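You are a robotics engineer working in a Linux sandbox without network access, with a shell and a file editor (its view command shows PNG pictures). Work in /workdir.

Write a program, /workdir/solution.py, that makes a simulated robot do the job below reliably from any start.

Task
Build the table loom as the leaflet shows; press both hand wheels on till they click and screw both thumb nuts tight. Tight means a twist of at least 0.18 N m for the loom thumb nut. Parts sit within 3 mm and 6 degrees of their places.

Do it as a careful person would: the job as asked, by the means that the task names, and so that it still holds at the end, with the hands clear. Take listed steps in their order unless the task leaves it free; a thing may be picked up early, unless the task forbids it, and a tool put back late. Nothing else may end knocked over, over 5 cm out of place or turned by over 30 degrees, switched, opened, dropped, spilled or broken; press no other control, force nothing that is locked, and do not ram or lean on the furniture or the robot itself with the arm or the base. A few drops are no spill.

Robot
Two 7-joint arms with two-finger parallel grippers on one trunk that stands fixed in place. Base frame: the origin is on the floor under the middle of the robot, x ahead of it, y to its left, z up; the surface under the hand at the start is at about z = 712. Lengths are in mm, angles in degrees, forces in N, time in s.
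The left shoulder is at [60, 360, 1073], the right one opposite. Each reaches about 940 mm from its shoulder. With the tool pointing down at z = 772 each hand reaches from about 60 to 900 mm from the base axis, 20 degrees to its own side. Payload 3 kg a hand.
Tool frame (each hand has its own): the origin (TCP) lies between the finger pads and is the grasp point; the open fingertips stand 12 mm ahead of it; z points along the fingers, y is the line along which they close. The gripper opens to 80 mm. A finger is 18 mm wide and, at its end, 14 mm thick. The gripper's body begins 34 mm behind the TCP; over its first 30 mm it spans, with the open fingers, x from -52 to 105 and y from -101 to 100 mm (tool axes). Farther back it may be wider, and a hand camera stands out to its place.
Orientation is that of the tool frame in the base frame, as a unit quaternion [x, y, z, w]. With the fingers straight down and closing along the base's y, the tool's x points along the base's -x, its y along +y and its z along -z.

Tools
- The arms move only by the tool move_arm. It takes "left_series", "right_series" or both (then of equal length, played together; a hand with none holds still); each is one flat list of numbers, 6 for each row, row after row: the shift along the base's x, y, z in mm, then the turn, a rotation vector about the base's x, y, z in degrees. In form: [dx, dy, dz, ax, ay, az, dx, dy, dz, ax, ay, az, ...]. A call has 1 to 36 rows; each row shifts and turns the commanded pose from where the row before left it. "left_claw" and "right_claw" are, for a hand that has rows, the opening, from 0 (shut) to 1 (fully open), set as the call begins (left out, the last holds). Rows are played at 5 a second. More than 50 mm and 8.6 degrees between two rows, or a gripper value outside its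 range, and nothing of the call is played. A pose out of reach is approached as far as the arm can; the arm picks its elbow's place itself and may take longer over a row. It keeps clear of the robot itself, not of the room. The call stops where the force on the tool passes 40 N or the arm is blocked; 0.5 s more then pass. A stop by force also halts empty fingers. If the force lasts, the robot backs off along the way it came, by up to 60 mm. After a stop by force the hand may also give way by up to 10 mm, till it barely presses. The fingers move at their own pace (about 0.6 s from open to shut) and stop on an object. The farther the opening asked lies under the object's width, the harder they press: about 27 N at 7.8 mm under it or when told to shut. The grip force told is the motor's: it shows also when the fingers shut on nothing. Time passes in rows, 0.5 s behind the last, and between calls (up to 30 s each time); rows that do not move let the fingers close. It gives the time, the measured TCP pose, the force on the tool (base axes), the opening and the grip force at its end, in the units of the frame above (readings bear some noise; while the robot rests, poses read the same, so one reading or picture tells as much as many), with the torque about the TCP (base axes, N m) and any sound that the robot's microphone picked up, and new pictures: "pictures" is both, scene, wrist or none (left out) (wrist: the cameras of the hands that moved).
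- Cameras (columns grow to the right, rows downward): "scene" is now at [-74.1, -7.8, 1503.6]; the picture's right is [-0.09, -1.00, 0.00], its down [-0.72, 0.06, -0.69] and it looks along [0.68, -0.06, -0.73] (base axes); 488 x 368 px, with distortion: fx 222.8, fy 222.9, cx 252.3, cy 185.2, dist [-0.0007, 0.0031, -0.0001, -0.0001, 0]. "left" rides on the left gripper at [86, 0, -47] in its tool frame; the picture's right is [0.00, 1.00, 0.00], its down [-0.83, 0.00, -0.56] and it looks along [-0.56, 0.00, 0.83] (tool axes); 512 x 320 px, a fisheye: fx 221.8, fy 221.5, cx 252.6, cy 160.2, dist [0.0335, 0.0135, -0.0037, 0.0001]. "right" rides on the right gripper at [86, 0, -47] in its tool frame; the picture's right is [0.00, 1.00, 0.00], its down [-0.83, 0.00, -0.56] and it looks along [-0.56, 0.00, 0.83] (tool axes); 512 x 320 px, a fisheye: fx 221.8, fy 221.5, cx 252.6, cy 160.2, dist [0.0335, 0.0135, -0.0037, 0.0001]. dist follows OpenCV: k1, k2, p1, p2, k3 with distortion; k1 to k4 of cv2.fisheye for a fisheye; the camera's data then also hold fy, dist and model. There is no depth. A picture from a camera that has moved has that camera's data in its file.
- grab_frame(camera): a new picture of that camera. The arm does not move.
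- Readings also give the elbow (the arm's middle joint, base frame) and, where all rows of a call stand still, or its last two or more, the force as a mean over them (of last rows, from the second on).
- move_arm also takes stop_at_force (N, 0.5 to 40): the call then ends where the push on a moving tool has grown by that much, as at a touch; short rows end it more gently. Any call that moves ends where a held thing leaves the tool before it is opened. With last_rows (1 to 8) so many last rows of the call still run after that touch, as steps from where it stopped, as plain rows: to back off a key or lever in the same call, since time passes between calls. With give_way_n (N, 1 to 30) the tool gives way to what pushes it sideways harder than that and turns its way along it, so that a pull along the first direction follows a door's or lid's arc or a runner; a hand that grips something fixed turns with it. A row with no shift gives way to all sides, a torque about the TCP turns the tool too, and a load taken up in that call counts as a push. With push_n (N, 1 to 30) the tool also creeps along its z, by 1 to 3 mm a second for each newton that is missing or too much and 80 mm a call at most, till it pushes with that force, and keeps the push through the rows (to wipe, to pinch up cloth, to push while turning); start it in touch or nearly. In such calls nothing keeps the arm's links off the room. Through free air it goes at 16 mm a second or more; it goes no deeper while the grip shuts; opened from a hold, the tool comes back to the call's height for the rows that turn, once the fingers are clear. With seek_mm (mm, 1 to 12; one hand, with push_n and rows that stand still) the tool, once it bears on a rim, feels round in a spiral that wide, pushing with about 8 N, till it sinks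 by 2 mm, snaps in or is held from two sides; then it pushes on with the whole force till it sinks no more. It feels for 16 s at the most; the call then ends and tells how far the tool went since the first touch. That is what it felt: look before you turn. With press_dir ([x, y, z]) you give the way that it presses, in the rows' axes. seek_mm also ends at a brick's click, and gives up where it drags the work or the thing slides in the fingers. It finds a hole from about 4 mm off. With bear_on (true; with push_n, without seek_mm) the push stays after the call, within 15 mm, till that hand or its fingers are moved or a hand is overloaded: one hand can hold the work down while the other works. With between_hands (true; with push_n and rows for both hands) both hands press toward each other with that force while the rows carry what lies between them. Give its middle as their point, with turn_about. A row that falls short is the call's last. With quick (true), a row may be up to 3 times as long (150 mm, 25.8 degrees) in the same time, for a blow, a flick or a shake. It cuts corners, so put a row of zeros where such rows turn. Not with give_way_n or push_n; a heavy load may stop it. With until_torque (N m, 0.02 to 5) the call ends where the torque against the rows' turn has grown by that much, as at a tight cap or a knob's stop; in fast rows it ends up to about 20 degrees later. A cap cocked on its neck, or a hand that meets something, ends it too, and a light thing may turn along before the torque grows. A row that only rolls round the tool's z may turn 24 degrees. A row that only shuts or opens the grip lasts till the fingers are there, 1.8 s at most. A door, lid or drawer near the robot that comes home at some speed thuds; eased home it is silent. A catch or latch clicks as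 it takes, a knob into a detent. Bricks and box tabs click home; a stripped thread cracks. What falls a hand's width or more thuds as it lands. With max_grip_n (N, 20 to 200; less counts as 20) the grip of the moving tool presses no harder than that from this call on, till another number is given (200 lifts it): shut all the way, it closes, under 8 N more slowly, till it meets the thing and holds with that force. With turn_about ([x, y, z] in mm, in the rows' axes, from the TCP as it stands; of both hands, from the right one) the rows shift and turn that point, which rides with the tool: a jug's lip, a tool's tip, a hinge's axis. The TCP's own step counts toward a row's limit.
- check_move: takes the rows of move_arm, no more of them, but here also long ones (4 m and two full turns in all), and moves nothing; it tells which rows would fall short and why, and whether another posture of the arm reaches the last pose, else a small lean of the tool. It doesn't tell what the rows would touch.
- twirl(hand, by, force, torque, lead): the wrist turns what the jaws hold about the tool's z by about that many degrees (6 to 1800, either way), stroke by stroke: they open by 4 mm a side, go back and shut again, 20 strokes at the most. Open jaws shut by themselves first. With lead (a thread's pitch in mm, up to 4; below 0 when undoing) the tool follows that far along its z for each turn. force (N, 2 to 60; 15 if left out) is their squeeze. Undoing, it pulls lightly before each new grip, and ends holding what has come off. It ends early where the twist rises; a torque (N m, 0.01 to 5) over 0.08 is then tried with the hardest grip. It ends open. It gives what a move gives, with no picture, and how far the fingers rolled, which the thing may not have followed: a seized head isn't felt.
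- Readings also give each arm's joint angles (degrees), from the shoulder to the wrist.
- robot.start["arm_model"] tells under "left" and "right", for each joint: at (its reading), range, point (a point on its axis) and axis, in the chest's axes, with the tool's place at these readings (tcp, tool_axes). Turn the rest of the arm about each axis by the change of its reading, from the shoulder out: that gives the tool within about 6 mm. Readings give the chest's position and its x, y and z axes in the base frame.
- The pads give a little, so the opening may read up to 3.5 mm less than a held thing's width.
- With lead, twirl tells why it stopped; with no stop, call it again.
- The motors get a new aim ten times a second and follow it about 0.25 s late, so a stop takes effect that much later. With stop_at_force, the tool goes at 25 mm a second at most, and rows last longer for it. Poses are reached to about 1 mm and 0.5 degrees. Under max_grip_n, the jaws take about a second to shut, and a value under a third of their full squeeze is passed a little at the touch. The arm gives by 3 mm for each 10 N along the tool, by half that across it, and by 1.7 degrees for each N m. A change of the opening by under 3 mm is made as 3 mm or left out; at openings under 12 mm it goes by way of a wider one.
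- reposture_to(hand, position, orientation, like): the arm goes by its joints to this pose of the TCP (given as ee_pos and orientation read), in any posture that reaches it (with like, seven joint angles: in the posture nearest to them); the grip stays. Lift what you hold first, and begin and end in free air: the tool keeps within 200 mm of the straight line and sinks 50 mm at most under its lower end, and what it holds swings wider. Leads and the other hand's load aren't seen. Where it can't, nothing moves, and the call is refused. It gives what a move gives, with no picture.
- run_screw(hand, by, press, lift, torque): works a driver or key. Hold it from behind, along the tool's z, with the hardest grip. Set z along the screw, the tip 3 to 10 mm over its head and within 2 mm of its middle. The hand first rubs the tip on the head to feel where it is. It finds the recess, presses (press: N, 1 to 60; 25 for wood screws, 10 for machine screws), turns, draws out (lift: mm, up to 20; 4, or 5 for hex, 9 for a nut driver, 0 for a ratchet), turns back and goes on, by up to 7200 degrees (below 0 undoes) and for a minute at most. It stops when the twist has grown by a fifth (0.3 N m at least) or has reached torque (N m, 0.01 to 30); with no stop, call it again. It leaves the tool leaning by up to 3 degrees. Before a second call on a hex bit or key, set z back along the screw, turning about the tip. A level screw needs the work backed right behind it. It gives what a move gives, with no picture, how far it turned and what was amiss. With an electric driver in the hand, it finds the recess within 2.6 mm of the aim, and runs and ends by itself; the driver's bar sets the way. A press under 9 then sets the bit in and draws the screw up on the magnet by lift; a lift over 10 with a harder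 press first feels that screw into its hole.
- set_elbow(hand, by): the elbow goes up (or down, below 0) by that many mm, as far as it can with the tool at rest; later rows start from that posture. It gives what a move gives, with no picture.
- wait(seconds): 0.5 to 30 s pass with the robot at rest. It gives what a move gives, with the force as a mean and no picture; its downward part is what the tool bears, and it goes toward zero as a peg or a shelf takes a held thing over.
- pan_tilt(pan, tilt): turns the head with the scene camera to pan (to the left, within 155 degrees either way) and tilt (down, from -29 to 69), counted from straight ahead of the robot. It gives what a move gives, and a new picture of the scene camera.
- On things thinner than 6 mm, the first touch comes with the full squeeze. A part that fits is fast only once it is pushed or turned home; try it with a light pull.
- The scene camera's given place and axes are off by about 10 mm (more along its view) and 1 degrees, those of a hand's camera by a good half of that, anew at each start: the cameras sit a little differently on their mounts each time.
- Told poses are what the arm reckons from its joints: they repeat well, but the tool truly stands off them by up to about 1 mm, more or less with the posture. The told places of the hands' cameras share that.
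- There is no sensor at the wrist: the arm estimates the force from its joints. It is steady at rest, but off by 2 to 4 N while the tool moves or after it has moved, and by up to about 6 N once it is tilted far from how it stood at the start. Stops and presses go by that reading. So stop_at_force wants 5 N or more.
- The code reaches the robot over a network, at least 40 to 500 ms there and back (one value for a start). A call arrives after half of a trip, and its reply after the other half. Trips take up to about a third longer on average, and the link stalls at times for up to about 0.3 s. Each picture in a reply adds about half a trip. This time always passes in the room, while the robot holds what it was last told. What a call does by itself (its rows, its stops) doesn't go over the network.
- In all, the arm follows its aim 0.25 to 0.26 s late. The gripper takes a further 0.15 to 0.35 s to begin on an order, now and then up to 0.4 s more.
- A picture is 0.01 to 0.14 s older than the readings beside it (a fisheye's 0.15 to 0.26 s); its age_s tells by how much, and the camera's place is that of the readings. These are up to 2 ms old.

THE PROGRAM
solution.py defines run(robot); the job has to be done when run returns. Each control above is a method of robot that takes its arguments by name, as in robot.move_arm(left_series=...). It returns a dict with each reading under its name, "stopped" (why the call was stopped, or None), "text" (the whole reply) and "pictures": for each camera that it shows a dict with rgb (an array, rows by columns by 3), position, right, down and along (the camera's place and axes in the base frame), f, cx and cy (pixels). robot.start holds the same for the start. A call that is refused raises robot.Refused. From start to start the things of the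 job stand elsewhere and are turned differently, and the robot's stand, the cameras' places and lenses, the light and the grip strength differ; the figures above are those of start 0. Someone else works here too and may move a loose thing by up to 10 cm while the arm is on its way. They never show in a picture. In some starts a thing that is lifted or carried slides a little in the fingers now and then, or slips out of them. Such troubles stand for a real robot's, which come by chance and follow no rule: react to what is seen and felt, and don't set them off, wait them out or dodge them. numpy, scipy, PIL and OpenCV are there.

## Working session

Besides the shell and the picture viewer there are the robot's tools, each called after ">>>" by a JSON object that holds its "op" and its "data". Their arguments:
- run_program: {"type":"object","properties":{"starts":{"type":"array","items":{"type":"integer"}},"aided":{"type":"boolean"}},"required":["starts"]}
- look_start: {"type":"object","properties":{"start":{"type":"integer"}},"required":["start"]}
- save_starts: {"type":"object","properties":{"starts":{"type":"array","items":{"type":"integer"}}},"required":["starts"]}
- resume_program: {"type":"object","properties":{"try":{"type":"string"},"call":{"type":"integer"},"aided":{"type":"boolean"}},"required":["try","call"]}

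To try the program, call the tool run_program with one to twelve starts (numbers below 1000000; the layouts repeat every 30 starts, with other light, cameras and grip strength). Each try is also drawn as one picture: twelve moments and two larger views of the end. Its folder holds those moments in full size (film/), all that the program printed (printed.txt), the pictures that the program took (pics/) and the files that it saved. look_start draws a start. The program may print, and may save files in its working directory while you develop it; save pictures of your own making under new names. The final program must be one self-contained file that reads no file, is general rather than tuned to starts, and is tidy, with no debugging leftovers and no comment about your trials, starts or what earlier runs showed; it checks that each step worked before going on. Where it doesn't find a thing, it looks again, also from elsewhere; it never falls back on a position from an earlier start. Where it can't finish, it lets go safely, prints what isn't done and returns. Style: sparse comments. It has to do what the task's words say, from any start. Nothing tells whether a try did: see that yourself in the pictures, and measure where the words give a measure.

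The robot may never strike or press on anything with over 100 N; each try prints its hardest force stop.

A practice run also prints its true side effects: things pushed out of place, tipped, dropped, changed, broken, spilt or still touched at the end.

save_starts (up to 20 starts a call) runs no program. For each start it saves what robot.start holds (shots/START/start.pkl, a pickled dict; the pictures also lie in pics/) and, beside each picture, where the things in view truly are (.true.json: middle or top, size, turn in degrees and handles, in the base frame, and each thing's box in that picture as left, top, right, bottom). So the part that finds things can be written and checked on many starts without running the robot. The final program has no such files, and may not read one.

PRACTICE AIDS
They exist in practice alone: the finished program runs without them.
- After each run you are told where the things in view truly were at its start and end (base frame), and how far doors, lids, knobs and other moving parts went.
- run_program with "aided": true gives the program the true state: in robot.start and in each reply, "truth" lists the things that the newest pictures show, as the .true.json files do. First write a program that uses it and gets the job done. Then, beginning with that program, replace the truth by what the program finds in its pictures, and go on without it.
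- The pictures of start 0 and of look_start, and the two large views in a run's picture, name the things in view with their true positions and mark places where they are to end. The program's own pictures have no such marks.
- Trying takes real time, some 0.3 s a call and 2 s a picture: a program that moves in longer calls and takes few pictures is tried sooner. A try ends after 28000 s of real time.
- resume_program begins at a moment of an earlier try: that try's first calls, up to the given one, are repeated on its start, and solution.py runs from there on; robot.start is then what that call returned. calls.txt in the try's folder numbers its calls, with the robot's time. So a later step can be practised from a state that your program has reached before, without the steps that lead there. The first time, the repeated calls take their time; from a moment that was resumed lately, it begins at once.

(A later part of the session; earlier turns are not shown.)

```bash
cd /workdir && cat src/d_view.py src/e_fit.py src/f_find.py
```

```text
# ---------------------------------------------------------------- pictures

# Each colour: its tints, how far they stray, and its least and most brightness, with the mat as the standard.
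MAT_TINTS = np.array([0.37, -0.02, 4.0])
PALETTE = {
    "green": (0.36, -0.05, 0.10, 0.10, 0, 9),
    "wood": (-0.26, -0.37, 0.11, 0.12, 0, 9),
    "dark": (0.0, -0.01, 0.09, 0.08, 0, 4.5),
    "white": (-0.02, -0.04, 0.09, 0.08, 4.5, 9),
    "cream": (-0.06, -0.17, 0.06, 0.06, 4.3, 9),
    "blue": (0.5, 0.5, 0.18, 0.14, 0, 9),
    "yellow": (-0.21, -1.45, 0.10, 0.25, 0, 9),
    "brass": (-0.23, -0.88, 0.11, 0.18, 0, 9),
    "red": (-0.95, -0.16, 0.2, 0.12, 0, 9),
    "purple": (-0.55, 0.5, 0.22, 0.2, 0, 9),
    "maroon": (-0.4, -0.06, 0.15, 0.08, 0, 4.3),
}
COLOURS = {"mat": ("green",), "key": ("dark",), "nut": ("brass", "yellow"), "wheel": ("red",),
           "blue heddle": ("blue",), "yellow heddle": ("brass", "yellow"), "beam": ("cream", "wood"),
           "shuttle": ("wood", "purple", "cream"), "bar": ("wood", "maroon")}


class View:
    """A picture with its camera. `offset` corrects the camera's told place on its mount, `cast` its colours."""

    def __init__(self, picture, offset=np.eye(4), cast=np.zeros(3), fingers=()):
        self.image, self.cast, self.masks = np.array(picture["rgb"], np.float32), cast, {}
        self.told = shift(picture["position"])
        self.told[:3, :3] = Rotation.from_matrix(np.array([picture[k] for k in ("right", "down", "along")]).T).as_matrix()
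        self.pose = self.told @ offset
        self.focal = np.array([picture["f"], picture.get("fy", picture["f"])])
        self.centre = np.array([picture["cx"], picture["cy"]]) - 0.5
        self.fisheye = np.r_[picture["dist"][::-1], 1] if "fisheye" in str(picture.get("model")) else None
        self.fingers = list(fingers)

    @property
    def eye(self):
        return self.pose[:3, 3]

    def project(self, points):
        q = (points - self.eye) @ self.pose[:3, :3]
        r = np.hypot(q[..., 0], q[..., 1]) + 1e-9
        t = np.arctan2(r, q[..., 2])
        d = np.tan(np.minimum(t, 1.4)) if self.fisheye is None else t * np.polyval(self.fisheye, np.minimum(t * t, 2.5))
        return q[..., :2] * (d / r)[..., None] * self.focal + self.centre

    def frames(self, pixels, rim=3):
        inside = ((pixels > rim) & (pixels < np.array(self.image.shape[1::-1]) - 1 - rim)).all(-1)
        return inside if self.fisheye is None else inside & (norm(pixels - self.centre) < 250 - rim)

    def mask(self, *colours):
        """For each pixel, how likely it is of one of these colours."""
        if colours not in self.masks:
            u, v, w = np.moveaxis(tints(self.image) - self.cast.astype(np.float32), 2, 0)
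            odds = {name: (1 + ((u - u0) / du) ** 2 / 6 + ((v - v0) / dv) ** 2 / 6
                           + 8 * (w - np.clip(w, low, high)) ** 2) ** -5 / (du * dv) ** 0.5
                    for name, (u0, v0, du, dv, low, high) in PALETTE.items()}
            self.masks[colours] = sum(odds[name] for name in colours) / sum(odds.values())
        return self.masks[colours]

    def depths(self, things):
        """For each pixel roughly how far away the nearest of the things is."""
        depth = np.full(self.image.shape[:2], FAR, np.float32)
        pieces = [apply(t.pose, p) for t in things for p in t.shape.skins]
        for distance, piece in sorted(((norm(p - self.eye).min(), p) for p in pieces), key=lambda a: -a[0]):
            piece = piece[(piece - self.eye) @ self.pose[:3, 2] > 0]
            if len(piece) > 2:
                outline = cv2.convexHull((8 * self.project(piece)).astype(np.int32))
                cv2.fillConvexPoly(depth, outline, distance, shift=3)
        return depth

    def sees(self, points, things):
        """The pixels of a lattice of points, and which of the points are in plain sight."""
        pixels = self.project(points)
        front = sample(cv2.erode(self.depths(things + self.fingers), np.ones((5, 5))), pixels, cv2.INTER_NEAREST)
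        return pixels, self.frames(pixels) & (norm(points - self.eye) < front)


FAR = 1e4


def sample(image, pixels, how=cv2.INTER_LINEAR):
    return cv2.remap(image, pixels.astype(np.float32), None, how, borderMode=cv2.BORDER_REPLICATE)


def tints(image):
    """Per pixel the logarithms of green over red, of blue over green and of brightness."""
    r, g, b = np.moveaxis(np.log(cv2.GaussianBlur(image, (0, 0), 0.8) + 4), 2, 0)
    return np.dstack([g - r, b - g, (r + g + b) / 3])


def colour_cast(views):
    t = np.vstack([tints(view.image)[::3, ::3].reshape(-1, 3) for view in views])
    green = (t[:, 0] > 0.18) & (t[:, 0] - t[:, 1] > 0.25) & (t[:, 1] > -0.3) & (t[:, 2] > 2.5)
    return np.median(t[green], 0) - MAT_TINTS


def lattice(xs, ys, z):
    return np.stack(np.broadcast_arrays(xs[:, None], ys[None, :], z), -1).astype(float)


def find_mat(views, table_z):
    """The kit's rough frame from the green mat with the brown base on it, and how well that fits (0 to 1)."""
    cell = 6.0
    floor = lattice(np.arange(-200, 1500, cell), np.arange(-1100, 1100, cell), table_z + MAT_Z - TABLE_Z)
    green, brown = np.zeros((2,) + floor.shape[:2], bool)
    for view in views:
        pixels = view.project(floor)
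        u, v, _ = np.moveaxis(sample(tints(view.image), pixels), 2, 0)
        green |= view.frames(pixels) & (u > 0.2) & (u - v > 0.2) & (v > -0.35)
        brown |= view.frames(pixels) & (u < -0.1)
    evidence = np.where(green, 1, -1.0 * brown).astype(np.float32)
    around = np.arange(-480, 481, cell)
    best = []
    for yaw in range(-60, 61, 2):
        x, y, _ = np.moveaxis(apply(turn(Z, -yaw), lattice(around, around, 0)), 2, 0)
        out = np.maximum(np.maximum(MAT_X[0] - x, x - MAT_X[1]), np.abs(y) - MAT_Y[1])
        pattern = np.where((out < 0) & ((np.abs(x) > 75) | (np.abs(y) > 125)), 1, -1.0 * (out < 40)).astype(np.float32)
        score = cv2.matchTemplate(evidence, pattern, cv2.TM_CCORR) / np.abs(pattern).sum()
        i, j = np.array(np.unravel_index(score.argmax(), score.shape)) + len(around) // 2
        best.append((score.max(), yaw, i, j))
    score, yaw, i, j = max(best)
    return shift(floor[i, j] - MAT_Z * Z) @ turn(Z, yaw), score


EYE = np.array([86.0, 0.0, -47.0])
GAZE = 28.0


def facing(target, yaw, tilt, distance):
    """The tool pose whose camera sees the target clear of the fingers, `tilt` off the vertical."""
    T = tool(target, yaw, tilt - GAZE)
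    return T @ shift(-EYE - distance * apply(turn(Y, -GAZE), Z))

# ---------------------------------------------------------------- fitting shapes to pictures

def fingers(pose, width):
    return [Thing("finger", pose @ turn(Z, a) @ shift(0, width / 2, 0), FINGER) for a in (0, 180)]


class Edges:
    """The points on the edges of some things that show in a view."""

    def __init__(self, view, things, others, most=900):
        rows = []
        for k, thing in enumerate(things):
            s = thing.shape
            sight = unit(apply(inv(thing.pose), view.eye) - s.point)
            a, b = (sight * s.n1).sum(1), (sight * s.n2).sum(1)
            i = np.nonzero((a * b < 0) | (s.sharp & (np.minimum(a, b) > 0.12)))[0]
            R = thing.pose[:3, :3].T
            rows.append(np.c_[apply(thing.pose, s.point[i]), s.tangent[i] @ R * s.pitch, (s.n1 + s.n2)[i] @ R,
                              (a * b)[i] < 0, np.full(len(i), k)])
        rows = np.vstack(rows)
        pixel = view.project(rows[:, :3])
        length = norm(view.project(rows[:, :3] + rows[:, 3:6]) - pixel) * view.frames(pixel)
        spacing = max(2.0, length.sum() / most)
        rows = rows[np.diff(np.cumsum(np.r_[0, length]) // spacing) > 0]
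        for group, grow in ((things, -0.15), (others, -0.15), (view.fingers, 1.5)):
            for thing in group:
                rows = rows[~thing.hides(view.eye, rows[:, :3], grow)]
        self.view, self.kinds, self.owner = view, [t.kind for t in things], rows[:, 10].astype(int)
        self.point = rows[:, :3]
        sight = unit(self.point - view.eye)
        out = unit(np.cross(sight, rows[:, 3:6]))
        out *= np.sign((out * rows[:, 6:9]).sum(1))[:, None]
        self.rim = rows[:, 9] > 0
        for k, thing in enumerate(things):
            i = self.rim & (self.owner == k)
            self.rim[i] = ~thing.hides(view.eye, (self.point + out + 2 * thing.shape.radius * sight)[i], 0)
        self.pixel = view.project(self.point)
        slopes = np.stack([view.project(self.point + 0.1 * e) - self.pixel for e in np.eye(3)], 2) * 10
        self.along = unit((slopes @ rows[:, 3:6, None])[..., 0])
        across = self.along[:, ::-1] * (1, -1)
        self.across = across * np.where((across * (slopes @ out[..., None])[..., 0]).sum(1) < 0, -1, 1)[:, None]
        self.rate = (self.across[:, None] @ slopes)[:, 0]

    def jacobian(self, frame):
        """How far each point goes outward in the picture for a small move in the given frame."""
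        rate = self.rate @ frame[:3, :3]
        return np.c_[rate, np.radians(np.cross(apply(inv(frame), self.point), rate))]

    def profiles(self, offsets, exact=False):
        """At each offset outward of each point: how strong an edge is there, and how much the own colour ends."""
        if not len(self.point):
            return np.zeros((2, 0, len(offsets)))
        pace = offsets[1] - offsets[0]
        pixels = self.pixel[:, None] + offsets[:, None] * self.across[:, None]
        colours = sum(sample(self.view.image, pixels + t * self.along[:, None], cv2.INTER_CUBIC) for t in (-1.1, 0, 1.1))
        shades = np.maximum(colours / 3, 0) + 18
        # Logarithms treat light and shade alike, but shift an edge toward its darker side.
        shades = shades ** 1.6 / (1.5 * (shades ** 1.6).mean(1, keepdims=True)) if exact else np.log(shades)
        strength = norm(gaussian_filter1d(shades, 0.7 / pace, axis=1, order=1, mode="nearest")) / pace
        own = np.zeros(strength.shape)
        for k in np.unique(self.owner):
            mask = self.view.mask(*COLOURS.get(self.kinds[k], ("wood",)))
            own[self.owner == k] = sample(mask, pixels[self.owner == k])
        ends = -gaussian_filter1d(own, 1.8 / pace, axis=1, order=1, mode="nearest") * 2.5 * 1.8 / pace
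        return strength, ends * self.rim[:, None]


DICE = np.random.default_rng(0).standard_normal((1500, 6))
DICE[0] = 0
FAINT, SWELL, WEIGHT = 0.09, 0.4, 0.5


def rough_move(edges, frame, spread, tries):
    """The move within the spread that lays the edges best onto the pictures, and its score."""
    J = np.vstack([e.jacobian(frame) for e in edges]) * spread
    reach = int(np.clip(2.5 * np.percentile(norm(J), 90) + 4, 6, 40))
    strength, ends = np.concatenate([e.profiles(np.arange(-reach, reach + 1.0)) for e in edges], 1)
    merit = gaussian_filter1d(strength ** 2 / (strength ** 2 + FAINT ** 2), 0.7, axis=1) * 0.5 + ends
    merit[:, [0, -1]] = 0
    best, rows = np.zeros(6), np.arange(len(J))[:, None]
    for scale, count in ((1.1, tries), (0.45, tries // 3), (0.2, tries // 4), (0.08, tries // 4)):
        moves = best + scale * DICE[:count] * (np.array(spread) > 0)
        score = merit[rows, np.clip(J @ moves.T + reach + 0.5, 0, 2 * reach).astype(int)].mean(0)
        score -= 0.003 * (moves ** 2).sum(1)
        best = moves[score.argmax()]
    return best * spread, score.max()


class Fit:
    """Moves things as one body, by about `spread` in the axes of `frame`, so that their edges match the views."""

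    def __init__(self, views, things, others, frame, spread, tries=400, rounds=(3.0, 2.0, 1.5)):
        spread = np.array(spread, float)
        self.step, self.support, self.count, self.information = np.zeros(6), 0.0, 0, np.zeros((6, 6))
        self.frame, self.score = frame, 0.0
        middles = np.array([t.middle for t in things])
        girth = max(t.shape.radius for t in things) + 2 * spread[:3].max()
        screens = [[t for t in others if t.hides(view.eye, middles, girth).any()] for view in views]
        for reach in (None,) * (tries > 0) + rounds:
            moved = [t.at(self.move @ t.pose) for t in things]
            edges = [Edges(view, moved, screen) for view, screen in zip(views, screens)]
            self.count = sum(len(e.point) for e in edges)
            if self.count < 12:
                self.support = self.score = 0.0
                return
            if reach is None:
                self.step, self.score = rough_move(edges, frame, spread, tries)
            else:
                self.refine(edges, spread, reach)

    @property
    def move(self):
        return self.frame @ small(self.step) @ inv(self.frame)

    def refine(self, edges, spread, reach):
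        offsets = np.arange(-7, 7.1, 0.5)
        J = np.vstack([e.jacobian(self.frame @ shift(self.step[:3])) for e in edges])
        strength, ends = np.concatenate([e.profiles(offsets, True) for e in edges], 1)
        a, b, c = strength[:, :-2], strength[:, 1:-1], strength[:, 2:]
        place = offsets[1:-1] + 0.25 * (c - a) / np.maximum(2 * b - a - c, 1e-9)
        merit = (b > a) * (b >= c) * b ** 2 / (b ** 2 + FAINT ** 2) * np.maximum(0.5 + ends[:, 1:-1], 0.1)
        # A seventh unknown lets all outlines swell a little, so that blur is not taken for nearness.
        J = np.c_[J, np.concatenate([e.rim for e in edges])]
        prior, change = 1 / np.r_[spread ** 2 + 1e-8, SWELL ** 2], np.zeros(7)
        for width in np.linspace(reach / 2, reach / 3, 4):
            miss = np.clip(place - (J @ change)[:, None], -9, 9)
            pull = WEIGHT * merit * np.exp(-0.5 * (miss / width) ** 2)
            information = (J.T * pull.sum(1)) @ J
            change += np.linalg.solve(information + np.diag(prior),
                                      J.T @ (pull * miss).sum(1) - prior * (np.r_[self.step, 0] + change))
        self.step, self.information = self.step + change[:6], information[:6, :6] / WEIGHT
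        self.support = float((merit * np.exp(-0.5 * (miss / 0.8) ** 2)).max(1).mean())


def calibrate(views, things, kit):
    """The camera's offset on its mount and the kit's frame, from views of things that lie in that frame."""
    offset = np.eye(4)
    slack = np.diag(np.square([0.5, 0.5, 0.5, 0.1, 0.1, 0.1]))
    for spread, tries in (((11, 11, 8, 0.6, 0.6, 1.2), 1500), ((3, 3, 3, 0.4, 0.4, 0.4), 400), ((2, 2, 2, 1, 1, 1), 0)):
        seen = []
        for view in views:
            view.pose = view.told @ offset
            fit = Fit([view], [t.at(kit @ t.pose) for t in things], [], shift(view.eye), spread, tries)
            doubt = np.linalg.inv(fit.information + 1e-4 * np.eye(6)) * 4 + slack
            seen.append((view.told, inv(kit) @ inv(fit.move) @ view.pose, np.linalg.cholesky(np.linalg.inv(doubt)).T,
                         fit.support))

        def misses(v):
            return np.concatenate([weight @ step(told @ offset @ small(v[:6]), kit @ small(v[6:]) @ camera)
                                   for told, camera, weight, _ in seen]
                                  + [rotvec(kit @ small(v[6:]))[:2] / 0.1, v / 15])

        found = least_squares(misses, np.zeros(12), loss="soft_l1").x
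        found = least_squares(misses, found, loss="cauchy", f_scale=2).x
        offset, kit = offset @ small(found[:6]), kit @ small(found[6:])
    for view in views:
        view.pose = view.told @ offset
    return offset, kit, np.median([s[3] for s in seen])

# ---------------------------------------------------------------- finding loose things

# How each kind of small thing may lie: its own direction that points up, and the yaws that tell it apart.
HALF, FULL = range(0, 180, 20), range(0, 360, 20)
RESTS = {
    "key": [(Z, HALF), (X, FULL), (Y, FULL), (unit(X + Z), FULL), (-Z, HALF)],
    "nut": [(Z, [0]), (-Z, [0]), (unit(X + 1.7 * Z), range(0, 360, 45)), (X, HALF)],
    "shuttle": [(Z, HALF), (unit(Y + 2.5 * Z), FULL), (Y, FULL), (-Z, HALF)],
    "wheel": [(Z, FULL), (X, [0]), (-X, [0])],
}
# The colours that give each kind away, how high they lie and how wide their patch is.
SIGNS = {"key": (("dark",), 14, 7), "nut": (("brass", "yellow"), 9, 7), "shuttle": (("purple",), 16, 4),
         "wheel": (("red",), 15, 9)}


def upright(up):
    return turn(X, 180) if up @ Z < -0.999 else swing(up, Z)


def ground(points):
    """The height of the table, the mat or the base under points in the kit's frame."""
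    x, y = points[..., 0], np.abs(points[..., 1])
    on_mat = (x > MAT_X[0]) & (x < MAT_X[1]) & (y < MAT_Y[1])
    return np.where((np.abs(x) < 75) & (y < 125), 0, np.where(on_mat, MAT_Z, TABLE_Z))


def votes(views, points, colours, things):
    """For each point of a lattice the share of the views that show one of the colours there."""
    yes, total = 0, 0.3
    for view in views:
        pixels, seen = view.sees(points, things)
        weight = seen * (250 / norm(points - view.eye)) ** 2
        yes, total = yes + weight * sample(view.mask(*colours), pixels), total + weight
    return (yes / total).astype(np.float32)


def spots(kind, views, kit, things):
    """Where things of this kind may lie, the likeliest place first."""
    colours, height, size = SIGNS[kind]
    cell = 2.5
    points = lattice(np.arange(-232, 230, cell), np.arange(-520, 520, cell), 0)
    points[..., 2] = cv2.blur(ground(points), (7, 7)) + height
    points = apply(kit, points)
    share = votes(views, points, colours, things) ** 2
    blob = cv2.GaussianBlur(share, (0, 0), size / cell) - 0.7 * cv2.GaussianBlur(share, (0, 0), 3 * size / cell)
    peaks = np.argwhere((blob == cv2.dilate(blob, np.ones((15, 15)))) & (blob > 0.04))
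    return sorted(((blob[i, j], points[i, j]) for i, j in peaks), key=lambda p: -p[0])


def track(views, thing, others, spread, tries=400, frame=None):
    """The thing as the views show it near its present pose, and a mark for the match (about 0 to 2)."""
    fit = Fit(views, [thing], others, shift(thing.middle) if frame is None else frame, spread, tries)
    thing, mark = thing.at(fit.move @ thing.pose), fit.support + fit.score
    for view in views if thing.kind == "shuttle" else []:
        face = np.sign(thing.pose[:3, 2] @ (view.eye - thing.middle))
        yarn = sample(view.mask("purple"), view.project(apply(thing.pose, 8 * face * Z))[None, None]).item()
        mark += (0.4 * face * yarn - 0.3) / len(views)
    return thing, mark


def settled(thing, kit):
    """The thing laid flat on the ground, if it nearly lies so."""
    ups = [s * up for up, _ in RESTS[thing.kind] if np.abs(up).max() == 1 for s in (1, -1)]
    up = thing.pose[:3, :3] @ min(ups, key=lambda up: angle(up, thing.pose[2, :3]))
    pose = shift(thing.middle) @ swing(up, Z) @ shift(-thing.middle) @ thing.pose
    corners = apply(inv(kit) @ pose, thing.shape.corners)
    lifts = np.unique(ground(corners)) - corners[:, 2].min()
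    lift = lifts[np.abs(lifts).argmin()]
    return thing.at(shift(lift * Z) @ pose) if angle(up, Z) < 12 and abs(lift) < 4 else None


def misfit(thing, kit, resting=False):
    """What a pose loses of its mark for reaching into the ground, or for hovering when it should rest there."""
    corners = apply(inv(kit) @ thing.pose, thing.shape.corners)
    depth = (np.min([ground(corners + 3 * way) for way in (X, -X, Y, -Y)], 0) - corners[:, 2]).max()
    return 0.15 * np.clip((abs(depth) if resting else depth) - 1.2, 0, 3)


def alike(a, b):
    """Whether two poses of a thing fill much the same space."""
    p, q = (apply(t.pose, t.shape.corners) for t in (a, b))
    return norm(p[:, None] - q).min(1).max() < 0.25 * a.shape.radius


def identify(kind, spot, views, kit, others):
    """Marks and likely poses for a thing of this kind near a spot, the best first."""
    shape, floor = SHAPES[kind], apply(kit, Z * ground(apply(inv(kit), spot)))[2]
    guesses, found = [], []
    for up, yaws in RESTS[kind]:
        row = []
        for yaw in yaws:
            pose = turn(Z, yaw) @ upright(up) @ shift(-shape.point.mean(0))
            thing = Thing(kind, shift(*spot[:2], floor - apply(pose, shape.corners)[:, 2].min()) @ pose)
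            fit = Fit(views, [thing], others, shift(thing.middle), (3, 3, 2, 3, 3, 6), 300, ())
            row.append((fit.score, thing.at(fit.move @ thing.pose)))
        guesses += sorted(row, key=lambda g: -g[0])[:3]
    for _, thing in sorted(guesses, key=lambda g: -g[0])[:9]:
        thing, mark = track(views, thing, others, (1.5, 1.5, 1.5, 6, 6, 5))
        found.append((mark - 0.15 - misfit(thing, kit), thing))
        if thing := settled(thing, kit):
            thing, mark = track(views, thing, others, (1, 1, 0.6, 0.1, 0.1, 3))
            found.append((mark - misfit(thing, kit, True), thing))
    return sorted(found, key=lambda f: -f[0])


def footprints(kind, views, kit, things):
    """Rough poses for a large part that lies flat, from the patch of its colour."""
    shape, colours, cell, found = SHAPES[kind], COLOURS.get(kind, ("wood",)), 3.0, []
    points = lattice(np.arange(-232, 230, cell), np.arange(-520, 520, cell), MAT_Z + 15)
    own, green = (votes(views, apply(kit, points), c, things) for c in (colours, ("green",)))
    evidence = own * (ground(points) == MAT_Z if "wood" in colours else 1) - green
    for up, yaw in itertools.product({"beam": [Z], "rod": [Z], "bar": [Z, -Z]}.get(kind, [Y]), range(0, 360, 10)):
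        pose, patch = turn(Z, yaw) @ upright(up) @ shift(-shape.middle), np.zeros((101, 101), np.float32)
        for piece in shape.pieces:
            cv2.fillConvexPoly(patch, cv2.convexHull((apply(pose, piece)[:, 1::-1] / cell + 50.5).astype(np.int32)), 1)
        score = cv2.filter2D(evidence, -1, 2 * patch - cv2.dilate(patch, np.ones((5, 5))))
        place = points[np.unravel_index(score.argmax(), score.shape)]
        found.append((score.max(), Thing(kind, kit @ shift(place - 4 * Z) @ pose)))
    return [thing for _, thing in sorted(found, key=lambda f: -f[0])[:8]]


def home_in(views, thing, others):
    """The mark and the pose of a large part whose place is only roughly known."""
    for spread in (8, 4, 1.5):
        thing, mark = track(views, thing, others, np.full(6, spread), 1500)
    return mark, thing


def bystanders(views, kit, things):
    """Blocks that stand for the leaflet, which leans back, and for books or the like beside the mat."""
    cell, found = 2.5, []
    floor = lattice(np.arange(-200, 400, cell), np.arange(-680, 680, cell), TABLE_Z + 4)
    off_mat = ground(floor) == TABLE_Z
    for colours, lean in ((("white", "cream", "dark"), 28), (("maroon", "red", "blue"), 0)):
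        share = cv2.blur(votes(views, apply(kit, floor), colours, things), (3, 3))
        patch = cv2.morphologyEx(((share > 0.45) & off_mat).astype(np.uint8), cv2.MORPH_CLOSE, np.ones((5, 5)))
        for outline in cv2.findContours(patch, cv2.RETR_EXTERNAL, cv2.CHAIN_APPROX_NONE)[0]:
            if cv2.contourArea(outline) * cell ** 2 < 5000:
                continue
            rim = floor[outline[:, 0, 1], outline[:, 0, 0]]
            away = heading(rim.mean(0) - np.clip(rim.mean(0), (MAT_X[0], MAT_Y[0], 0), (MAT_X[1], MAT_Y[1], 0)))
            lines = []
            for yaw in np.arange(away - 35, away + 35, 0.5):
                x = apply(turn(Z, -yaw), rim)[:, 0]
                lines += [((np.abs(x - d) < 2.5).sum(), yaw, d) for d in x.min() + np.arange(0, 50, 1.0)]
            _, yaw, distance = max(lines)
            frame = turn(Z, yaw) @ shift(distance + cell, 0, TABLE_Z)
            x, y, _ = apply(inv(frame), rim).T
            ends = y[np.abs(x) < 12].min() - 3, y[np.abs(x) < 12].max() + 3
            frame = kit @ frame @ turn(Y, lean)
            wall = lattice(np.arange(56, 300, 2.0), np.linspace(*ends, 20)[4:-4], 130)[..., ::-1]
            height = 330
            for view in [] if lean else views:
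                pixels, seen = view.sees(apply(frame, wall), things)
                clear = (seen & (sample(view.mask(*colours), pixels) < 0.3)).mean(1) > 0.8
                height = wall[clear, 0, 2].min(initial=height)
            found.append(Thing("bystander", frame, Shape([box((0 if lean else -10, 200), ends, (0, height))], 50)))
    return found
```

```bash
cd /workdir && cat src/g_plan.py
```

```text
# ---------------------------------------------------------------- planning

class Seat:
    """A part's place in the kit's frame; `entry` leads from there to where the part is still free."""

    def __init__(self, kind, pose, entry, turns=(np.eye(4), turn(Z, 180))):
        self.kind, self.pose, self.entry, self.turns = kind, pose, entry, turns
        self.part, self.done, self.fast, self.clicks, self.turned = None, False, False, 0, 0

    def __str__(self):
        x, y = self.pose[:2, 3].tolist()
        words = ["near" * (-70 < x < 0), "far" * (x > 0), "left" * (y > 20), "right" * (y < -20), self.kind]
        return " ".join(filter(None, words))


def leaflet():
    across = turn(Z, 90)
    return ([Seat("side", shift(x, 0, 0) @ across, 17 * Z) for x in (-60, 60)]
            + [Seat("beam", shift(0, y, 30), 36 * Z, [np.eye(4)]) for y in (100, -100)]
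            + [Seat("key", shift(x, y, 51) @ across, 19 * Z) for y in (100, -100) for x in (60, -60)]
            + [Seat("wheel", shift(-83, y, 30), -17 * X, [turn(X, a) for a in range(-30, 31, 15)]) for y in (100, -100)]
            + [Seat("rod", shift(0, y, 42), 22 * Z) for y in (62, -62)]
            + [Seat("blue heddle", shift(0, 16, 20), 88 * Z), Seat("yellow heddle", shift(0, -16, 20), 88 * Z),
               Seat("bar", shift(0, 0, 107), 27 * Z)]
            + [Seat("nut", shift(x, 0, 124.5), 11 * Z, [turn(Z, a) for a in range(0, 360, 90)]) for x in (60, -60)]
            + [Seat("shuttle", shift(0, 0, 115), 12 * Z)])


def grasps(*families):
    """Tool poses in a part's frame, the widths gripped and their costs."""
    rows = [(frame @ tool((0, 0, 0), yaw, lean) @ shift(x, 0, -back), width,
             cost + (back - backs[0]) ** 2 / 40 + abs(x) / 5)
            for frame, width, leans, backs, asides, cost in families
            for yaw, lean, back, x in itertools.product((0, 180), leans, backs, asides)]
    return [np.array(column) for column in zip(*rows)]


SLIGHT, ROUND, FINE = range(-30, 31, 10), range(-180, 180, 15), range(-178, 180, 4)
SELDOM = 3.0
GRASPS = {
    "side": grasps((shift(0, 0, 92), 12, SLIGHT[1:-1], [0, 3], [0], 0),
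                   (shift(0, 0, 78) @ turn(Z, 90), 68, range(-65, 66, 5), [8, 12, 16], [0], SELDOM)),
    "beam": grasps(*[(shift(x, 0, 0), 25, SLIGHT, [3, 6], [0], abs(x) / 20) for x in (0, -25, 25)]),
    "rod": grasps(*[(shift(x, 0, 0) @ turn(X, roll), 15.5, SLIGHT, [6, 7.5, 9], [0], abs(roll) / 15 + abs(x) / 20)
                    for roll in (0, -5, 5, -9, 9) for x in (0, -25, 25)]),
    "blue heddle": grasps((shift(0, 0, 76), 9.4, SLIGHT[1:-1], [0], [0], 0)),
    "key": grasps((shift(0, 0, 5), 18.4, ROUND, [2, 5, 8], [0], 0),
                  (shift(0, 0, 6) @ turn(Z, 90), 26, ROUND, [2, 5, 8, 11], [0], 0.3),
                  (turn(X, 90), 26, ROUND, [3, 6, 9], [0], 0.8),
                  (shift(0, 0, 5), 18.4, FINE, [6, 9], [-4, 0, 4], SELDOM),
                  (shift(0, 0, 5) @ turn(Z, 90), 26, FINE, [6, 9], [-4, 0, 4], SELDOM)),
    "wheel": grasps((np.eye(4), 39, ROUND, [2, 5, 8], [0], 0), (np.eye(4), 39, FINE, [8], [-4, 4], SELDOM)),
    "bar": grasps(*[(shift(x, 0, 0), 52, SLIGHT, [3, 6, 9], [0], abs(x) / 15) for x in (0, -25, 25)]),
    "nut": grasps(*[(shift(0, 0, 2) @ turn(Z, yaw), 24, leans, backs, asides, 0) for yaw in range(0, 180, 20)
                    for leans, backs, asides in ((ROUND, [5, 8, 11], [0]),
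                                                 ([-150, *ROUND[10:15], 150], [8, 11], [-4, 4]))]),
    "shuttle": grasps(*[(shift(x, 0, 0), 22, ROUND[8:17], [6, 9, 12], [0], abs(x) / 12) for x in (0, -12, 12)],
                      (turn(X, 90), 16.5, ROUND, [4, 8], [0], 0.5), (turn(X, 180), 22, SLIGHT, [6, 9], [0], 0)),
}
GRASPS["yellow heddle"] = GRASPS["blue heddle"]
# By how much the closing fingers may roll and turn a thing on the ground.
SKEWS = {"key": ([0, -10, 10], [0, -12, 12, -18, 18, -24, 24]), "nut": ([0, -8, 8, -15, 15], [0]),
         "shuttle": ([0, -10, 10, -20, 20], [0, -20, 20, -38, 38, -50, 50]),
         "beam": ([0, -12, 12], [0, -20, 20]), "rod": ([0], [0, -20, 20]), "bar": ([0, -10, 10], [0])}

HAND = Boxes.around(mirrored([box(9, (0, 14), (-6, 12)), box(10, (1, 20), (-15, -6)), box(10.5, (1, 26), (-35, -15))], 1)
                    + [box(22, 103, (-48, -33)), box(28, 103, (-60, -48)), box(34, 104, (-110, -60)),
                       box((-54, -28), 17, (-80, -43)), box((70, 107), 17, (-80, -41)), box((30, 102), 17, (-125, -65)),
                       box(52, 52, (-260, -110)), box(95, 95, (-400, -230))])
JAWS = np.array([Y] * 3 + [-Y] * 3 + [0 * Y] * 8) / 2


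def clearance(boxes, poses, obstacles, openings=None, rise=0.0):
    """For each pose how far the boxes keep from the obstacles."""
    poses, gaps = np.array(poses), [np.zeros(0)]
    centres = boxes.centre + np.zeros((len(poses), 1, 1))
    if openings is not None:
        centres = centres + JAWS * np.reshape(openings, (-1, 1, 1))
    for k in range(0, len(poses), 60):
        R, p = poses[k:k + 60, :3, :3], poses[k:k + 60, None, :3, 3]
        group = Boxes((centres[k:k + 60] @ R.transpose(0, 2, 1) + p).reshape(-1, 3),
                      (R[:, None] @ boxes.axes).reshape(-1, 3, 3), np.tile(boxes.half, (len(R), 1)))
        gaps.append(group.gaps(obstacles, 16.0, rise).reshape(len(R), -1).min(1))
    return np.concatenate(gaps)


def leaning(poses):
    return np.degrees(np.arccos(np.clip(-poses[..., 2, 2], -1, 1)))


def squared(reach, hold):
    """The tool's pose in a thing's frame once the pads have turned and pushed the thing onto the hold's closing line."""
    T = shift(hold[:3, 3]) @ swing(reach[:3, 1], hold[:3, 1]) @ shift(-hold[:3, 3]) @ reach
    return T @ shift(0, (hold - T)[:3, 3] @ hold[:3, 1], 0)


def ways_up(thing):
    """The thing's own directions that may point up at a stopover, the best first."""
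    lying = max(np.vstack([np.eye(3), -np.eye(3)]), key=lambda up: up @ thing.pose[2, :3])
    return [Z] + ([] if lying[2] > 0 else [X, Y] if lying[2] < 0 else [lying])


class Move:
    """One pick and place: `reach` and `hold` are tool poses in the thing's frame before and after the fingers shut."""

    def __init__(self, cost, arm, reach, hold, width, opening, goal, seat):
        self.cost, self.arm, self.reach, self.hold = cost, arm, reach, hold
        self.width, self.opening, self.goal, self.seat = width, opening, goal, seat


class Scene:
    """What is known to stand where, and what the arms can do among it."""

    def __init__(self, kit, arms):
        self.kit, self.arms, self.seats = kit, arms, leaflet()
        self.mat, self.base = Thing("mat", kit, MAT), Thing("base", kit, BASE)
        self.holders = [Thing("holder", kit, shape) for shape in HOLDERS]
        self.parts = [Thing(kind, kit @ pose) for kind, pose in NESTS]
        self.room = [Thing("table", kit, TABLE)]
        self.failures, self.lost = [], []

    def move_kit(self, move):
        self.kit = move @ self.kit
        for thing in [self.mat, self.base] + self.standing():
            thing.pose = move @ thing.pose

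    def standing(self, but=None):
        held = [arm.load for arm in self.arms]
        return self.holders + [t for t in self.parts if t is not but and t not in held]

    def screens(self, but=None):
        return [self.base] + self.standing(but) + self.room[1:]

    def obstacles(self, but=None, until=None):
        """Boxes around everything, with the loom built up to a seat if one is given."""
        coming = self.seats[:self.seats.index(until)] if until else []
        ghosts = [Thing(s.kind, self.kit @ s.pose) for s in coming if not s.part and s.kind != until.kind]
        return Boxes.join([t.boxes for t in [self.mat, self.room[0]] + self.screens(but) + ghosts])

    def strain(self, poses, openings, obstacles, least=0.5, shut=None):
        """For each arm and tool pose how awkward it is to come down to; infinite where it can't be had."""
        openings = np.broadcast_to(openings, len(poses))
        cost = np.full((len(self.arms), len(poses)), np.inf)
        i = np.nonzero((leaning(poses) < 66) & (openings < 80.1))[0]
        gap = clearance(HAND, poses[i], obstacles, openings[i], RISE)
        i, gap = i[gap > least], gap[gap > least]
        if shut is not None:
            gap = np.minimum(gap, clearance(HAND, poses[i], obstacles, shut[i]) + 1)
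            i, gap = i[gap > least], gap[gap > least]
        for k, arm in enumerate(self.arms if len(i) else []):
            q, margin = arm.chain.solve(poses[i])
            ease = (leaning(poses[i]) / 45) ** 2 + 3 / (gap + 1 - min(least, 0.5)) + 5 / (np.abs(margin) + 1) + np.maximum(-q[:, 5], 0) / 15
            for pose in [pose for who, pose in self.failures if who is arm]:
                apart = ((poses[i] - pose) ** 2 * (1, 1, 1, 1e-4)).sum((1, 2))
                ease += 3 * np.exp(-apart / 0.3)
            cost[k, i] = np.where(margin > 1.5, ease, np.inf)
        return cost

    def pickups(self, thing, until=None):
        """For each arm and grasp the least cost of taking the thing, with the reach and the opening for that."""
        holds, widths, costs = GRASPS[thing.kind]
        obstacles, plain = self.obstacles(thing, until), shift(-thing.middle) @ thing.pose @ holds
        across = unit(np.cross(plain[:, :3, 1], Z))
        cost = np.full((len(self.arms), len(holds)), np.inf)
        reach, opening = np.zeros(cost.shape + (4, 4)), np.zeros(cost.shape)
        if clearance(thing.shape.boxes, [shift(0, 0, 25) @ thing.pose], obstacles, None, RISE)[0] < -4:
            return cost, reach, opening
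        rolls, skews = SKEWS.get(thing.kind, ([0], [0]))
        turned = [shift(thing.middle + Z) @ turn(Z, skew / 2) @ shift(-thing.middle) @ thing.pose for skew in skews]
        room = clearance(thing.shape.boxes, turned, obstacles)
        least = 0.5 - 0.7 * min(thing.setbacks, 3)
        for roll, skew, play in itertools.product(rolls, np.compress(room > min(room[0], 0) - 3.5, skews), (16, 7)):
            poses = plain.copy()
            poses[:, :3] = Rotation.from_rotvec(np.radians(roll) * across).as_matrix() @ plain[:, :3]
            poses = shift(thing.middle) @ turn(Z, skew) @ poses
            slant = np.radians(np.hypot(roll, skew))
            breadth = (widths + 18 * np.sin(slant)) / np.cos(slant) + play
            extra = costs + abs(skew) / 18 + abs(roll) / 10 + (16 - play) / 12
            i = np.nonzero(extra + (leaning(poses) / 45) ** 2 < np.minimum(cost.min() + 2.2, cost.min(0) - 0.3))[0]
            total = np.full(cost.shape, np.inf)
            total[:, i] = self.strain(poses[i], breadth[i], obstacles, least, widths[i]) + extra[i]
            k, g = np.nonzero(total < cost)
            cost[k, g], reach[k, g], opening[k, g] = total[k, g], inv(thing.pose) @ poses[g], breadth[g]
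        return cost, reach, opening

    def free_places(self, thing):
        """Roomy places on the mat that the loom won't crowd, the handiest first."""
        places = lattice(np.arange(-170, 41, 15), np.arange(-325, 326, 15), MAT_Z).reshape(-1, 3)
        places = places[(places[:, 0] < -140) | (np.abs(places[:, 1]) > 220)]
        posts = Boxes.around([box(1, 1, (0, 40)) + p for p in places]).at(self.kit)
        room = posts.gaps(Boxes.join([t.boxes for t in self.screens(thing)]), 42.0)
        merit, chosen = room - np.abs(apply(self.kit, places)[:, 1] + 100) / 30 - places[:, 0] / 30, []
        for i in np.argsort(-merit):
            if all(norm(places[i] - p) > 120 for p in chosen):
                chosen.append(places[i])
        return chosen[:4]

    def stopovers(self, thing, place, up):
        """Poses in the kit's frame that set the thing down at a free place."""
        poses = [turn(Z, yaw) @ upright(up) for yaw in range(0, 360, 30)]
        poses = np.array([shift(place - Z * apply(T, thing.shape.corners)[:, 2].min()) @ T for T in poses])
        gaps = clearance(thing.shape.boxes, self.kit @ poses, Boxes.join([t.boxes for t in self.screens(thing)]))
        return poses[gaps > 8]

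    def plan(self, thing, seats, aside=False):
        """The first move on the thing's cheapest way to one of the seats; with `aside`, on a way with a stopover."""
        holds, widths, costs = GRASPS[thing.kind]
        cost, reach, opening = self.pickups(thing)
        used = np.isfinite(cost).any(0) | (costs < SELDOM)
        holds, widths, costs = holds[used], widths[used], costs[used]
        cost, reach, opening = cost[:, used], reach[:, used], opening[:, used]
        obstacles, moves = self.obstacles(thing, seats[0]), []

        def offer(goal, seat, rest):
            k, g = np.unravel_index((cost + rest).argmin(), cost.shape)
            if np.isfinite(cost[k, g] + rest[k, g]) and not (aside and seat):
                moves.append(Move(cost[k, g] + rest[k, g], self.arms[k], reach[k, g], holds[g], widths[g], opening[k, g],
                                  goal, seat))
            return rest

        onward = np.min([offer(s.pose @ T, s, self.strain(self.kit @ s.pose @ T @ holds, widths + RELEASE, obstacles))
                         for s in seats for T in s.turns], 0)
        detour = 1.5 + 2 * min(thing.handled, 2)
        for place, (level, up) in itertools.product(self.free_places(thing), enumerate(ways_up(thing))):
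            if all(m.cost > cost.min() + (detour + 3.5) * (1 + level) for m in moves) and np.isfinite(cost.min()):
                for goal in self.stopovers(thing, place, up):
                    there = self.strain(self.kit @ goal @ holds, widths + 14, obstacles)
                    rest = min((there + costs + onward).min(), 15 + 8 * level)
                    onward = np.minimum(onward, offer(goal, None, there + detour + rest))
        return min(moves, key=lambda m: m.cost, default=None)

    def resting_place(self, arm):
        """Where, in the kit's frame, an arm can put its load down as it holds it now."""
        thing, places = arm.load, [(99, inv(self.kit) @ arm.load.origin)]
        for place in self.free_places(thing) if thing.kind in LOOSE else []:
            for level, up in enumerate(ways_up(thing)):
                goals = self.stopovers(thing, place, up)
                cost = self.strain(self.kit @ goals @ arm.hold, arm.width + 14, self.obstacles())[self.arms.index(arm)]
                places += zip(cost + 2 * level + len(places) / 20, goals)
        return min(places, key=lambda p: p[0])[1]

    def viewpoints(self, thing, taken, distances):
        """Arms and tool poses for a look at the thing from a new side, the best first."""
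        choices = list(itertools.product(range(-180, 180, 30), (8, 30, 50), distances))
        poses = np.array([facing(thing.middle, *c) for c in choices])
        cost = self.strain(poses, 80.0, self.obstacles(), 12)
        probes = thing.middle + np.vstack([np.eye(3), -np.eye(3)[:2]]) * min(thing.shape.radius * 0.6, 12)
        screens = [t for t in self.screens(thing) if norm(t.middle - thing.middle) < t.shape.radius + 150]
        for j in np.nonzero(np.isfinite(cost).any(0))[0]:
            eye = apply(poses[j], EYE)
            hidden = np.any([t.hides(eye, probes, 0) for t in screens] + [np.zeros(5, bool)], 0).mean()
            new = min([angle(eye - thing.middle, view.eye - thing.middle) for view in taken] + [55])
            cost[:, j] += 5 * hidden - new / 16 + choices[j][2] / 70
            cost[:, j] += [norm(step(arm.aim, poses[j]) * (1, 1, 1, 3, 3, 3)) / 700 for arm in self.arms]
        order = np.dstack(np.unravel_index(np.argsort(cost, None), cost.shape))[0]
        return [(self.arms[k], poses[j]) for k, j in order if np.isfinite(cost[k, j])]

    def press_postures(self, wheel):
        """Ways for one hand to hold the far side by its post while the other's fingertips touch the wheel."""
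        obstacles = self.obstacles(self.seats[1].part)
        holds = np.array([self.kit @ tool((60, 0, 93), yaw, lean) for yaw in (90, -90) for lean in range(-30, 31, 10)])
        face, presses = apply(inv(self.kit), wheel.middle) - 8 * X, []
        for roll, lean, yaw in itertools.product(range(-45, 46, 15), (15, 30, 45), range(-180, 180, 15)):
            T = turn(X, roll) @ turn(Y, -lean) @ tool((0, 0, 0), yaw)
            tips = apply(T, box(9, 14, (12,)))
            weight = np.exp(2 * (tips[:, 0] - tips[:, 0].max()))
            presses.append(self.kit @ shift(face - (tips[:, 0].max(), *(weight @ tips / weight.sum())[1:])) @ T)
        presses = np.array(presses)
        hold_cost = self.strain(holds, 30.0, obstacles)
        press_cost = self.strain(shift(-6 * self.kit[:3, 0]) @ presses, 0.0, obstacles, 4.5) - (leaning(presses) / 55) ** 2
        ways = []
        for h, p in ((0, 1), (1, 0)):
            i, j = np.nonzero(np.isfinite(hold_cost[h]))[0], np.nonzero(np.isfinite(press_cost[p]))[0]
            if len(i) and len(j):
                a, b = self.arms[h].chain.balls(holds[i]), self.arms[p].chain.balls(presses[j])
                for m, own in zip(i, a):
                    apart = (norm(own[:, None, :3] - b[:, None, :, :3]) - own[:, None, 3] - b[:, None, :, 3]).min((1, 2))
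                    cost = hold_cost[h, m] + press_cost[p, j] + np.maximum(70 - apart, 0) ** 2 / 800
                    ways += [(cost[n], self.arms[h], holds[m], self.arms[p], presses[j[n]]) for n in np.argsort(cost)[:2]]
        return [way[1:] for way in sorted(ways, key=lambda w: w[0])]


RELEASE, RISE = 7.0, 160.0
LOOSE = ("key", "nut", "shuttle")
TALL = ("side", "blue heddle", "yellow heddle")
```

```bash
cd /workdir && cat src/h_look.py
```

```text
# ---------------------------------------------------------------- getting about and looking

TABLE_HEIGHT = 712.0
# What the left hand looks at for an overview, and from where: x, y, yaw, tilt, distance. The right one mirrors it.
OVERVIEW = [(-60, 340, 0, 12, 250), (-60, 230, -75, 52, 265), (-70, 270, 60, 45, 265), (50, 190, 10, 25, 245),
            (-100, 90, 0, 10, 225), (70, 40, -20, 50, 270), (20, 20, -90, 28, 225), (-130, 110, -150, 30, 245)]
SEEN, GLIMPSED = 0.7, 0.38
ROOM = 14.0
STUD_HOLD = 120.0


def raised(T, z):
    return shift(0, 0, max(z - T[2, 3], 0)) @ T


class Observer:
    """Moves the hands through free air and keeps the scene true to what their cameras see."""

    def __init__(self, robot):
        self.link = Link(robot)
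        self.arms = [Arm(self.link, name) for name in ("left", "right")]
        self.scene = Scene(np.eye(4), self.arms)
        self.askew = False

    def room(self, arm, poses, opening):
        obstacles = self.scene.obstacles()
        gaps = [clearance(HAND, poses, obstacles, width) for width in (opening, arm.width)]
        if arm.load:
            gaps.append(clearance(arm.load.shape.boxes, poses @ inv(arm.hold), obstacles))
        return np.min(gaps)

    def glide(self, arm, *goals, **options):
        goal = goals[-1]
        if norm(step(arm.aim, goal)) < 0.4 and options.get("opening") is None:
            return
        for way in (goals, [goal]):
            stopped = arm.go(*way, **options)
            self.check_load(arm)
            if not stopped and not arm.misses(goal):
                # Each move lands a little off, so the aim is only trimmed toward the reading.
                arm.aim = stepped(goal, 0.2 * step(goal, arm.pose))
                return
            arm.aim = arm.pose
            if stopped:
                break
        self.scene.failures.append((arm, goal))
        arm.cramped = True
        raise Trouble(f"the {arm.name} hand did not get through: {stopped or 'out of reach'}")

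    def unwind(self, arm):
        """Takes an arm that has wound itself up back to its plain posture."""
        here, home = arm.chain.solve([arm.pose, arm.home])[0]
        limit, arm.cramped = 35 if arm.cramped else np.inf if arm.load else 110, False
        if np.abs(arm.reading("joint angles") - here).max() > limit:
            above = raised(arm.aim, arm.home[2, 3])
            for goal in above, shift(step(above, arm.home)[:3] / 2) @ above:
                arm.go(goal, pace=25)
                self.check_load(arm)
            self.link.call("reposture_to", hand=arm.name, position=arm.home[:3, 3].tolist(), like=home.tolist(),
                           orientation=Rotation.from_matrix(arm.home[:3, :3]).as_quat().tolist())
            arm.aim = arm.pose
            self.check_load(arm)

    def check_load(self, arm):
        thing = arm.load
        if thing and (arm.width < 2.5 or "left the" in (self.link.state["stopped"] or "")):
            thing.pose, arm.load, self.askew = arm.pose @ inv(arm.hold), None, True
            self.lose(thing)
        if thing and arm.width < 0.6 * arm.gripped:
            if thing.kind == "side" and arm.width < 8:
                arm.hold = arm.first_hold = shift(0, 0, STUD_HOLD - arm.hold[2, 3]) @ arm.hold
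            arm.gripped, arm.slid = arm.width, True
            raise Trouble(f"the {thing.kind} has nearly slipped out")

    def lose(self, thing):
        self.scene.parts.remove(thing)
        self.scene.lost.append(thing)
        for seat in self.scene.seats:
            if seat.part is thing:
                seat.part, seat.done = None, False
        raise Trouble(f"lost the {thing.kind}")

    def crossing(self, arm, start, end):
        """Poses from start to end; the lean is taken off on the way if the wrist would come near to straight."""
        q, margin = arm.chain.solve(arm.line(start, end))
        plain = len(q) < 3 or margin.min() > 1.5 and q[:, 5].min() > 8
        return [start, end] if plain else [start, arm.chain.eased(start), arm.chain.eased(end), end]

    def make_way(self, arm):
        """Sends the other arm home; if its way is blocked, this one goes first."""
        for other in [a for a in self.arms if a is not arm and a.misses(a.home)]:
            if not attempt(self.travel, other, other.home, None, False):
                self.travel(arm, arm.home, alone=False)
                self.travel(other, other.home, alone=False)

    def travel(self, arm, goal, opening=None, alone=True):
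        """Goes up as far as needed, across and down; with `alone`, the other arm gets out of the way first."""
        if alone:
            self.make_way(arm)
        alone = not any(other.misses(other.home) for other in self.arms if other is not arm)
        if alone or arm.cramped:
            self.unwind(arm)
        for z in np.arange(min(arm.aim[2, 3], goal[2, 3]), self.scene.kit[2, 3] + 420, 15):
            way = [raised(arm.aim, z), raised(goal, z)]
            way = self.crossing(arm, *way) if alone else way
            poses = way[:1] + [T for A, B in zip(way, way[1:]) for T in arm.line(A, B, 12)]
            if self.room(arm, poses, arm.width if opening is None else opening) >= ROOM:
                break
        self.glide(arm, way[0], pace=25)
        try:
            self.glide(arm, *way[1:], opening=opening, rest=1)
        except Trouble:
            self.scene.failures += [(arm, goal)] * arm.cramped
            raise
        self.glide(arm, goal, pace=20, rest=1)

    def look(self, arm, near):
        """A picture, by which the kit's frame is also trimmed around a point."""
        view, scene = arm.snap(), self.scene
        loom = [scene.base] + [s.part for s in scene.seats if s.done and s.kind in ("side", "bar")]
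        x, y, _ = np.abs(apply(inv(scene.kit), near))
        for fixed in [loom] * int(x < 100 and y < 130) + [loom + [scene.mat] + scene.holders]:
            others = [t for t in scene.screens() if t not in fixed]
            others += [arm.load.at(arm.pose @ inv(arm.hold))] if arm.load else []
            fit = Fit([view], fixed, others, shift(near), (1.5, 1.5, 0.7, 0, 0, 0.3))
            if fit.support > 0.25 and fit.count > 150:
                scene.move_kit(fit.move)
                break
        return view

    def look_at(self, thing, taken, distances):
        for arm, pose in self.scene.viewpoints(thing, taken, distances)[:1]:
            self.travel(arm, pose, 80)
            return self.look(arm, thing.middle)
        raise Trouble(f"no view of the {thing.kind}")

    def overview(self, arm):
        views, obstacles = [], self.scene.obstacles()
        for x, y, yaw, tilt, distance in OVERVIEW:
            wish = self.scene.kit @ facing((x, arm.side * y, 0), arm.side * yaw, tilt, distance)
            back = unit((arm.chain.point[0] - wish[:3, 3]) * (1, 1, 0))
            poses = np.array([shift(d * back + h * Z) @ wish for h in range(0, 101, 20) for d in range(0, 200, 20)])
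            for pose in poses[(arm.chain.solve(poses)[1] > 5) & (clearance(HAND, poses, obstacles, 80) > ROOM)][:1]:
                self.travel(arm, pose, 80)
                views.append(arm.snap())
        return views

    def find_kit(self):
        views = [View(picture) for picture in self.link.state["pictures"].values()]
        for pan in (0, -40, 40, None):
            kit, score = find_mat(views, TABLE_HEIGHT)
            if score > 0.3:
                return kit
            if pan is not None:
                views.append(View(self.link.call("pan_tilt", pan=pan, tilt=45)["pictures"]["scene"]))
        raise Trouble("the mat with the loom's parts is not in sight")

    def survey(self):
        scene, views = self.scene, []
        scene.move_kit(self.find_kit() @ inv(scene.kit))
        for arm in self.arms:
            own = self.overview(arm)
            arm.cast = colour_cast(own)
            for view in own:
                view.cast = arm.cast
            things = [t.at(inv(scene.kit) @ t.pose) for t in [scene.mat, scene.base] + scene.standing()]
            arm.offset, kit, support = calibrate(own, things, scene.kit)
            scene.move_kit(kit @ inv(scene.kit))
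            if support < 0.2:
                raise Trouble("the loom's parts can't be made out")
            views += own
        scene.room[0].pose = scene.kit
        scene.room[1:] = bystanders(views, scene.kit, scene.standing())
        for thing in scene.parts:
            seen, mark = track(self.nearest(views, thing.middle, thing), thing, scene.screens(thing), (1.5, .7, .4, .5, .5, .7))
            thing.pose, thing.origin, thing.sure = seen.pose, seen.pose, mark > SEEN
        for kind in LOOSE:
            self.discover(kind, views)

    def nearest(self, views, point, but=None):
        clear = [v for v in views if v.sees(point[None, None], self.scene.screens(but))[1].all()]
        return sorted(clear or views, key=lambda v: norm(v.eye - point))[:3]

    def missing(self, kind):
        return sum(s.kind == kind for s in self.scene.seats) - sum(t.kind == kind for t in self.scene.parts)

    def discover(self, kind, views, guesses=()):
        """Adds the missing things of a kind that the views show."""
        scene = self.scene
        if kind in RESTS:
            found = [identify(kind, spot, self.nearest(views, spot), scene.kit, scene.screens())[0]
                     for _, spot in spots(kind, views, scene.kit, scene.standing())[:self.missing(kind) + 3]]
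        else:
            found = [home_in(self.nearest(views, t.middle), t, scene.screens())
                     for t in [*guesses, *footprints(kind, views, scene.kit, scene.screens())]]
        for mark, thing in sorted(found, key=lambda f: -f[0]):
            known = any(t.kind == kind and norm(t.middle - thing.middle) < 15 for t in scene.parts)
            if mark > (SEEN if kind in RESTS else 0.9) and self.missing(kind) and not known:
                thing.sure = False
                scene.parts.append(thing)

    def search(self, kind, last=None):
        """Looks for missing things, first below where one was last, then all over the mat."""
        views, missing, guesses = [], self.missing(kind), []
        if last:
            corners = apply(inv(self.scene.kit) @ last.pose, last.shape.corners)
            foot = np.r_[corners[:, :2].mean(0), corners[:, 2].min() - 4]
            fall = np.clip(foot, (MAT_X[0], MAT_Y[0], MAT_Z), (MAT_X[1] + 40, MAT_Y[1], MAT_Z)) - foot
            guesses = [last.at(shift(self.scene.kit[:3, :3] @ fall) @ last.pose), last.at(last.origin)]
            changes = [shift(x, 0, 0) for x in (-15, 15)] + [turn(X, a) for a in (-50, -25, 25, 50) if kind in TALL]
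            guesses += [t.at(t.pose @ T) for t in guesses for T in changes]
        for k in range(4 if last else 0):
            views.append(self.look_at(guesses[0], views, (230, 280)))
            if k:
                self.discover(kind, views[-3:], guesses)
                if self.missing(kind) < missing:
                    return
        self.discover(kind, [view for arm in self.arms for view in self.overview(arm)], guesses)
        if self.missing(kind) == missing:
            raise Trouble(f"a {kind} can't be found")

    def inspect(self, thing):
        """Looks from several sides until it is clear how the thing lies."""
        scene, views = self.scene, []
        for k in range(4):
            views.append(self.look_at(thing, views, thing.shape.radius + np.array([100, 130, 170])))
            mark, best = track(views, thing, scene.screens(thing), (1.5, 1.5, 1, 3, 3, 3))[::-1]
            found = [(mark - 0.1 - misfit(best, scene.kit), best)]
            if k and thing.kind in RESTS:
                found += identify(thing.kind, thing.middle, views, scene.kit, scene.screens(thing))
            mark, best = max(found, key=lambda f: f[0])
            rival = max([m for m, t in found if not alike(t, best)], default=0)
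            if k and mark > SEEN:
                thing.pose = best.pose
                if mark > rival + 0.12 or k == 3:
                    thing.sure = True
                    return
            elif k:
                break
        self.lose(thing)
```

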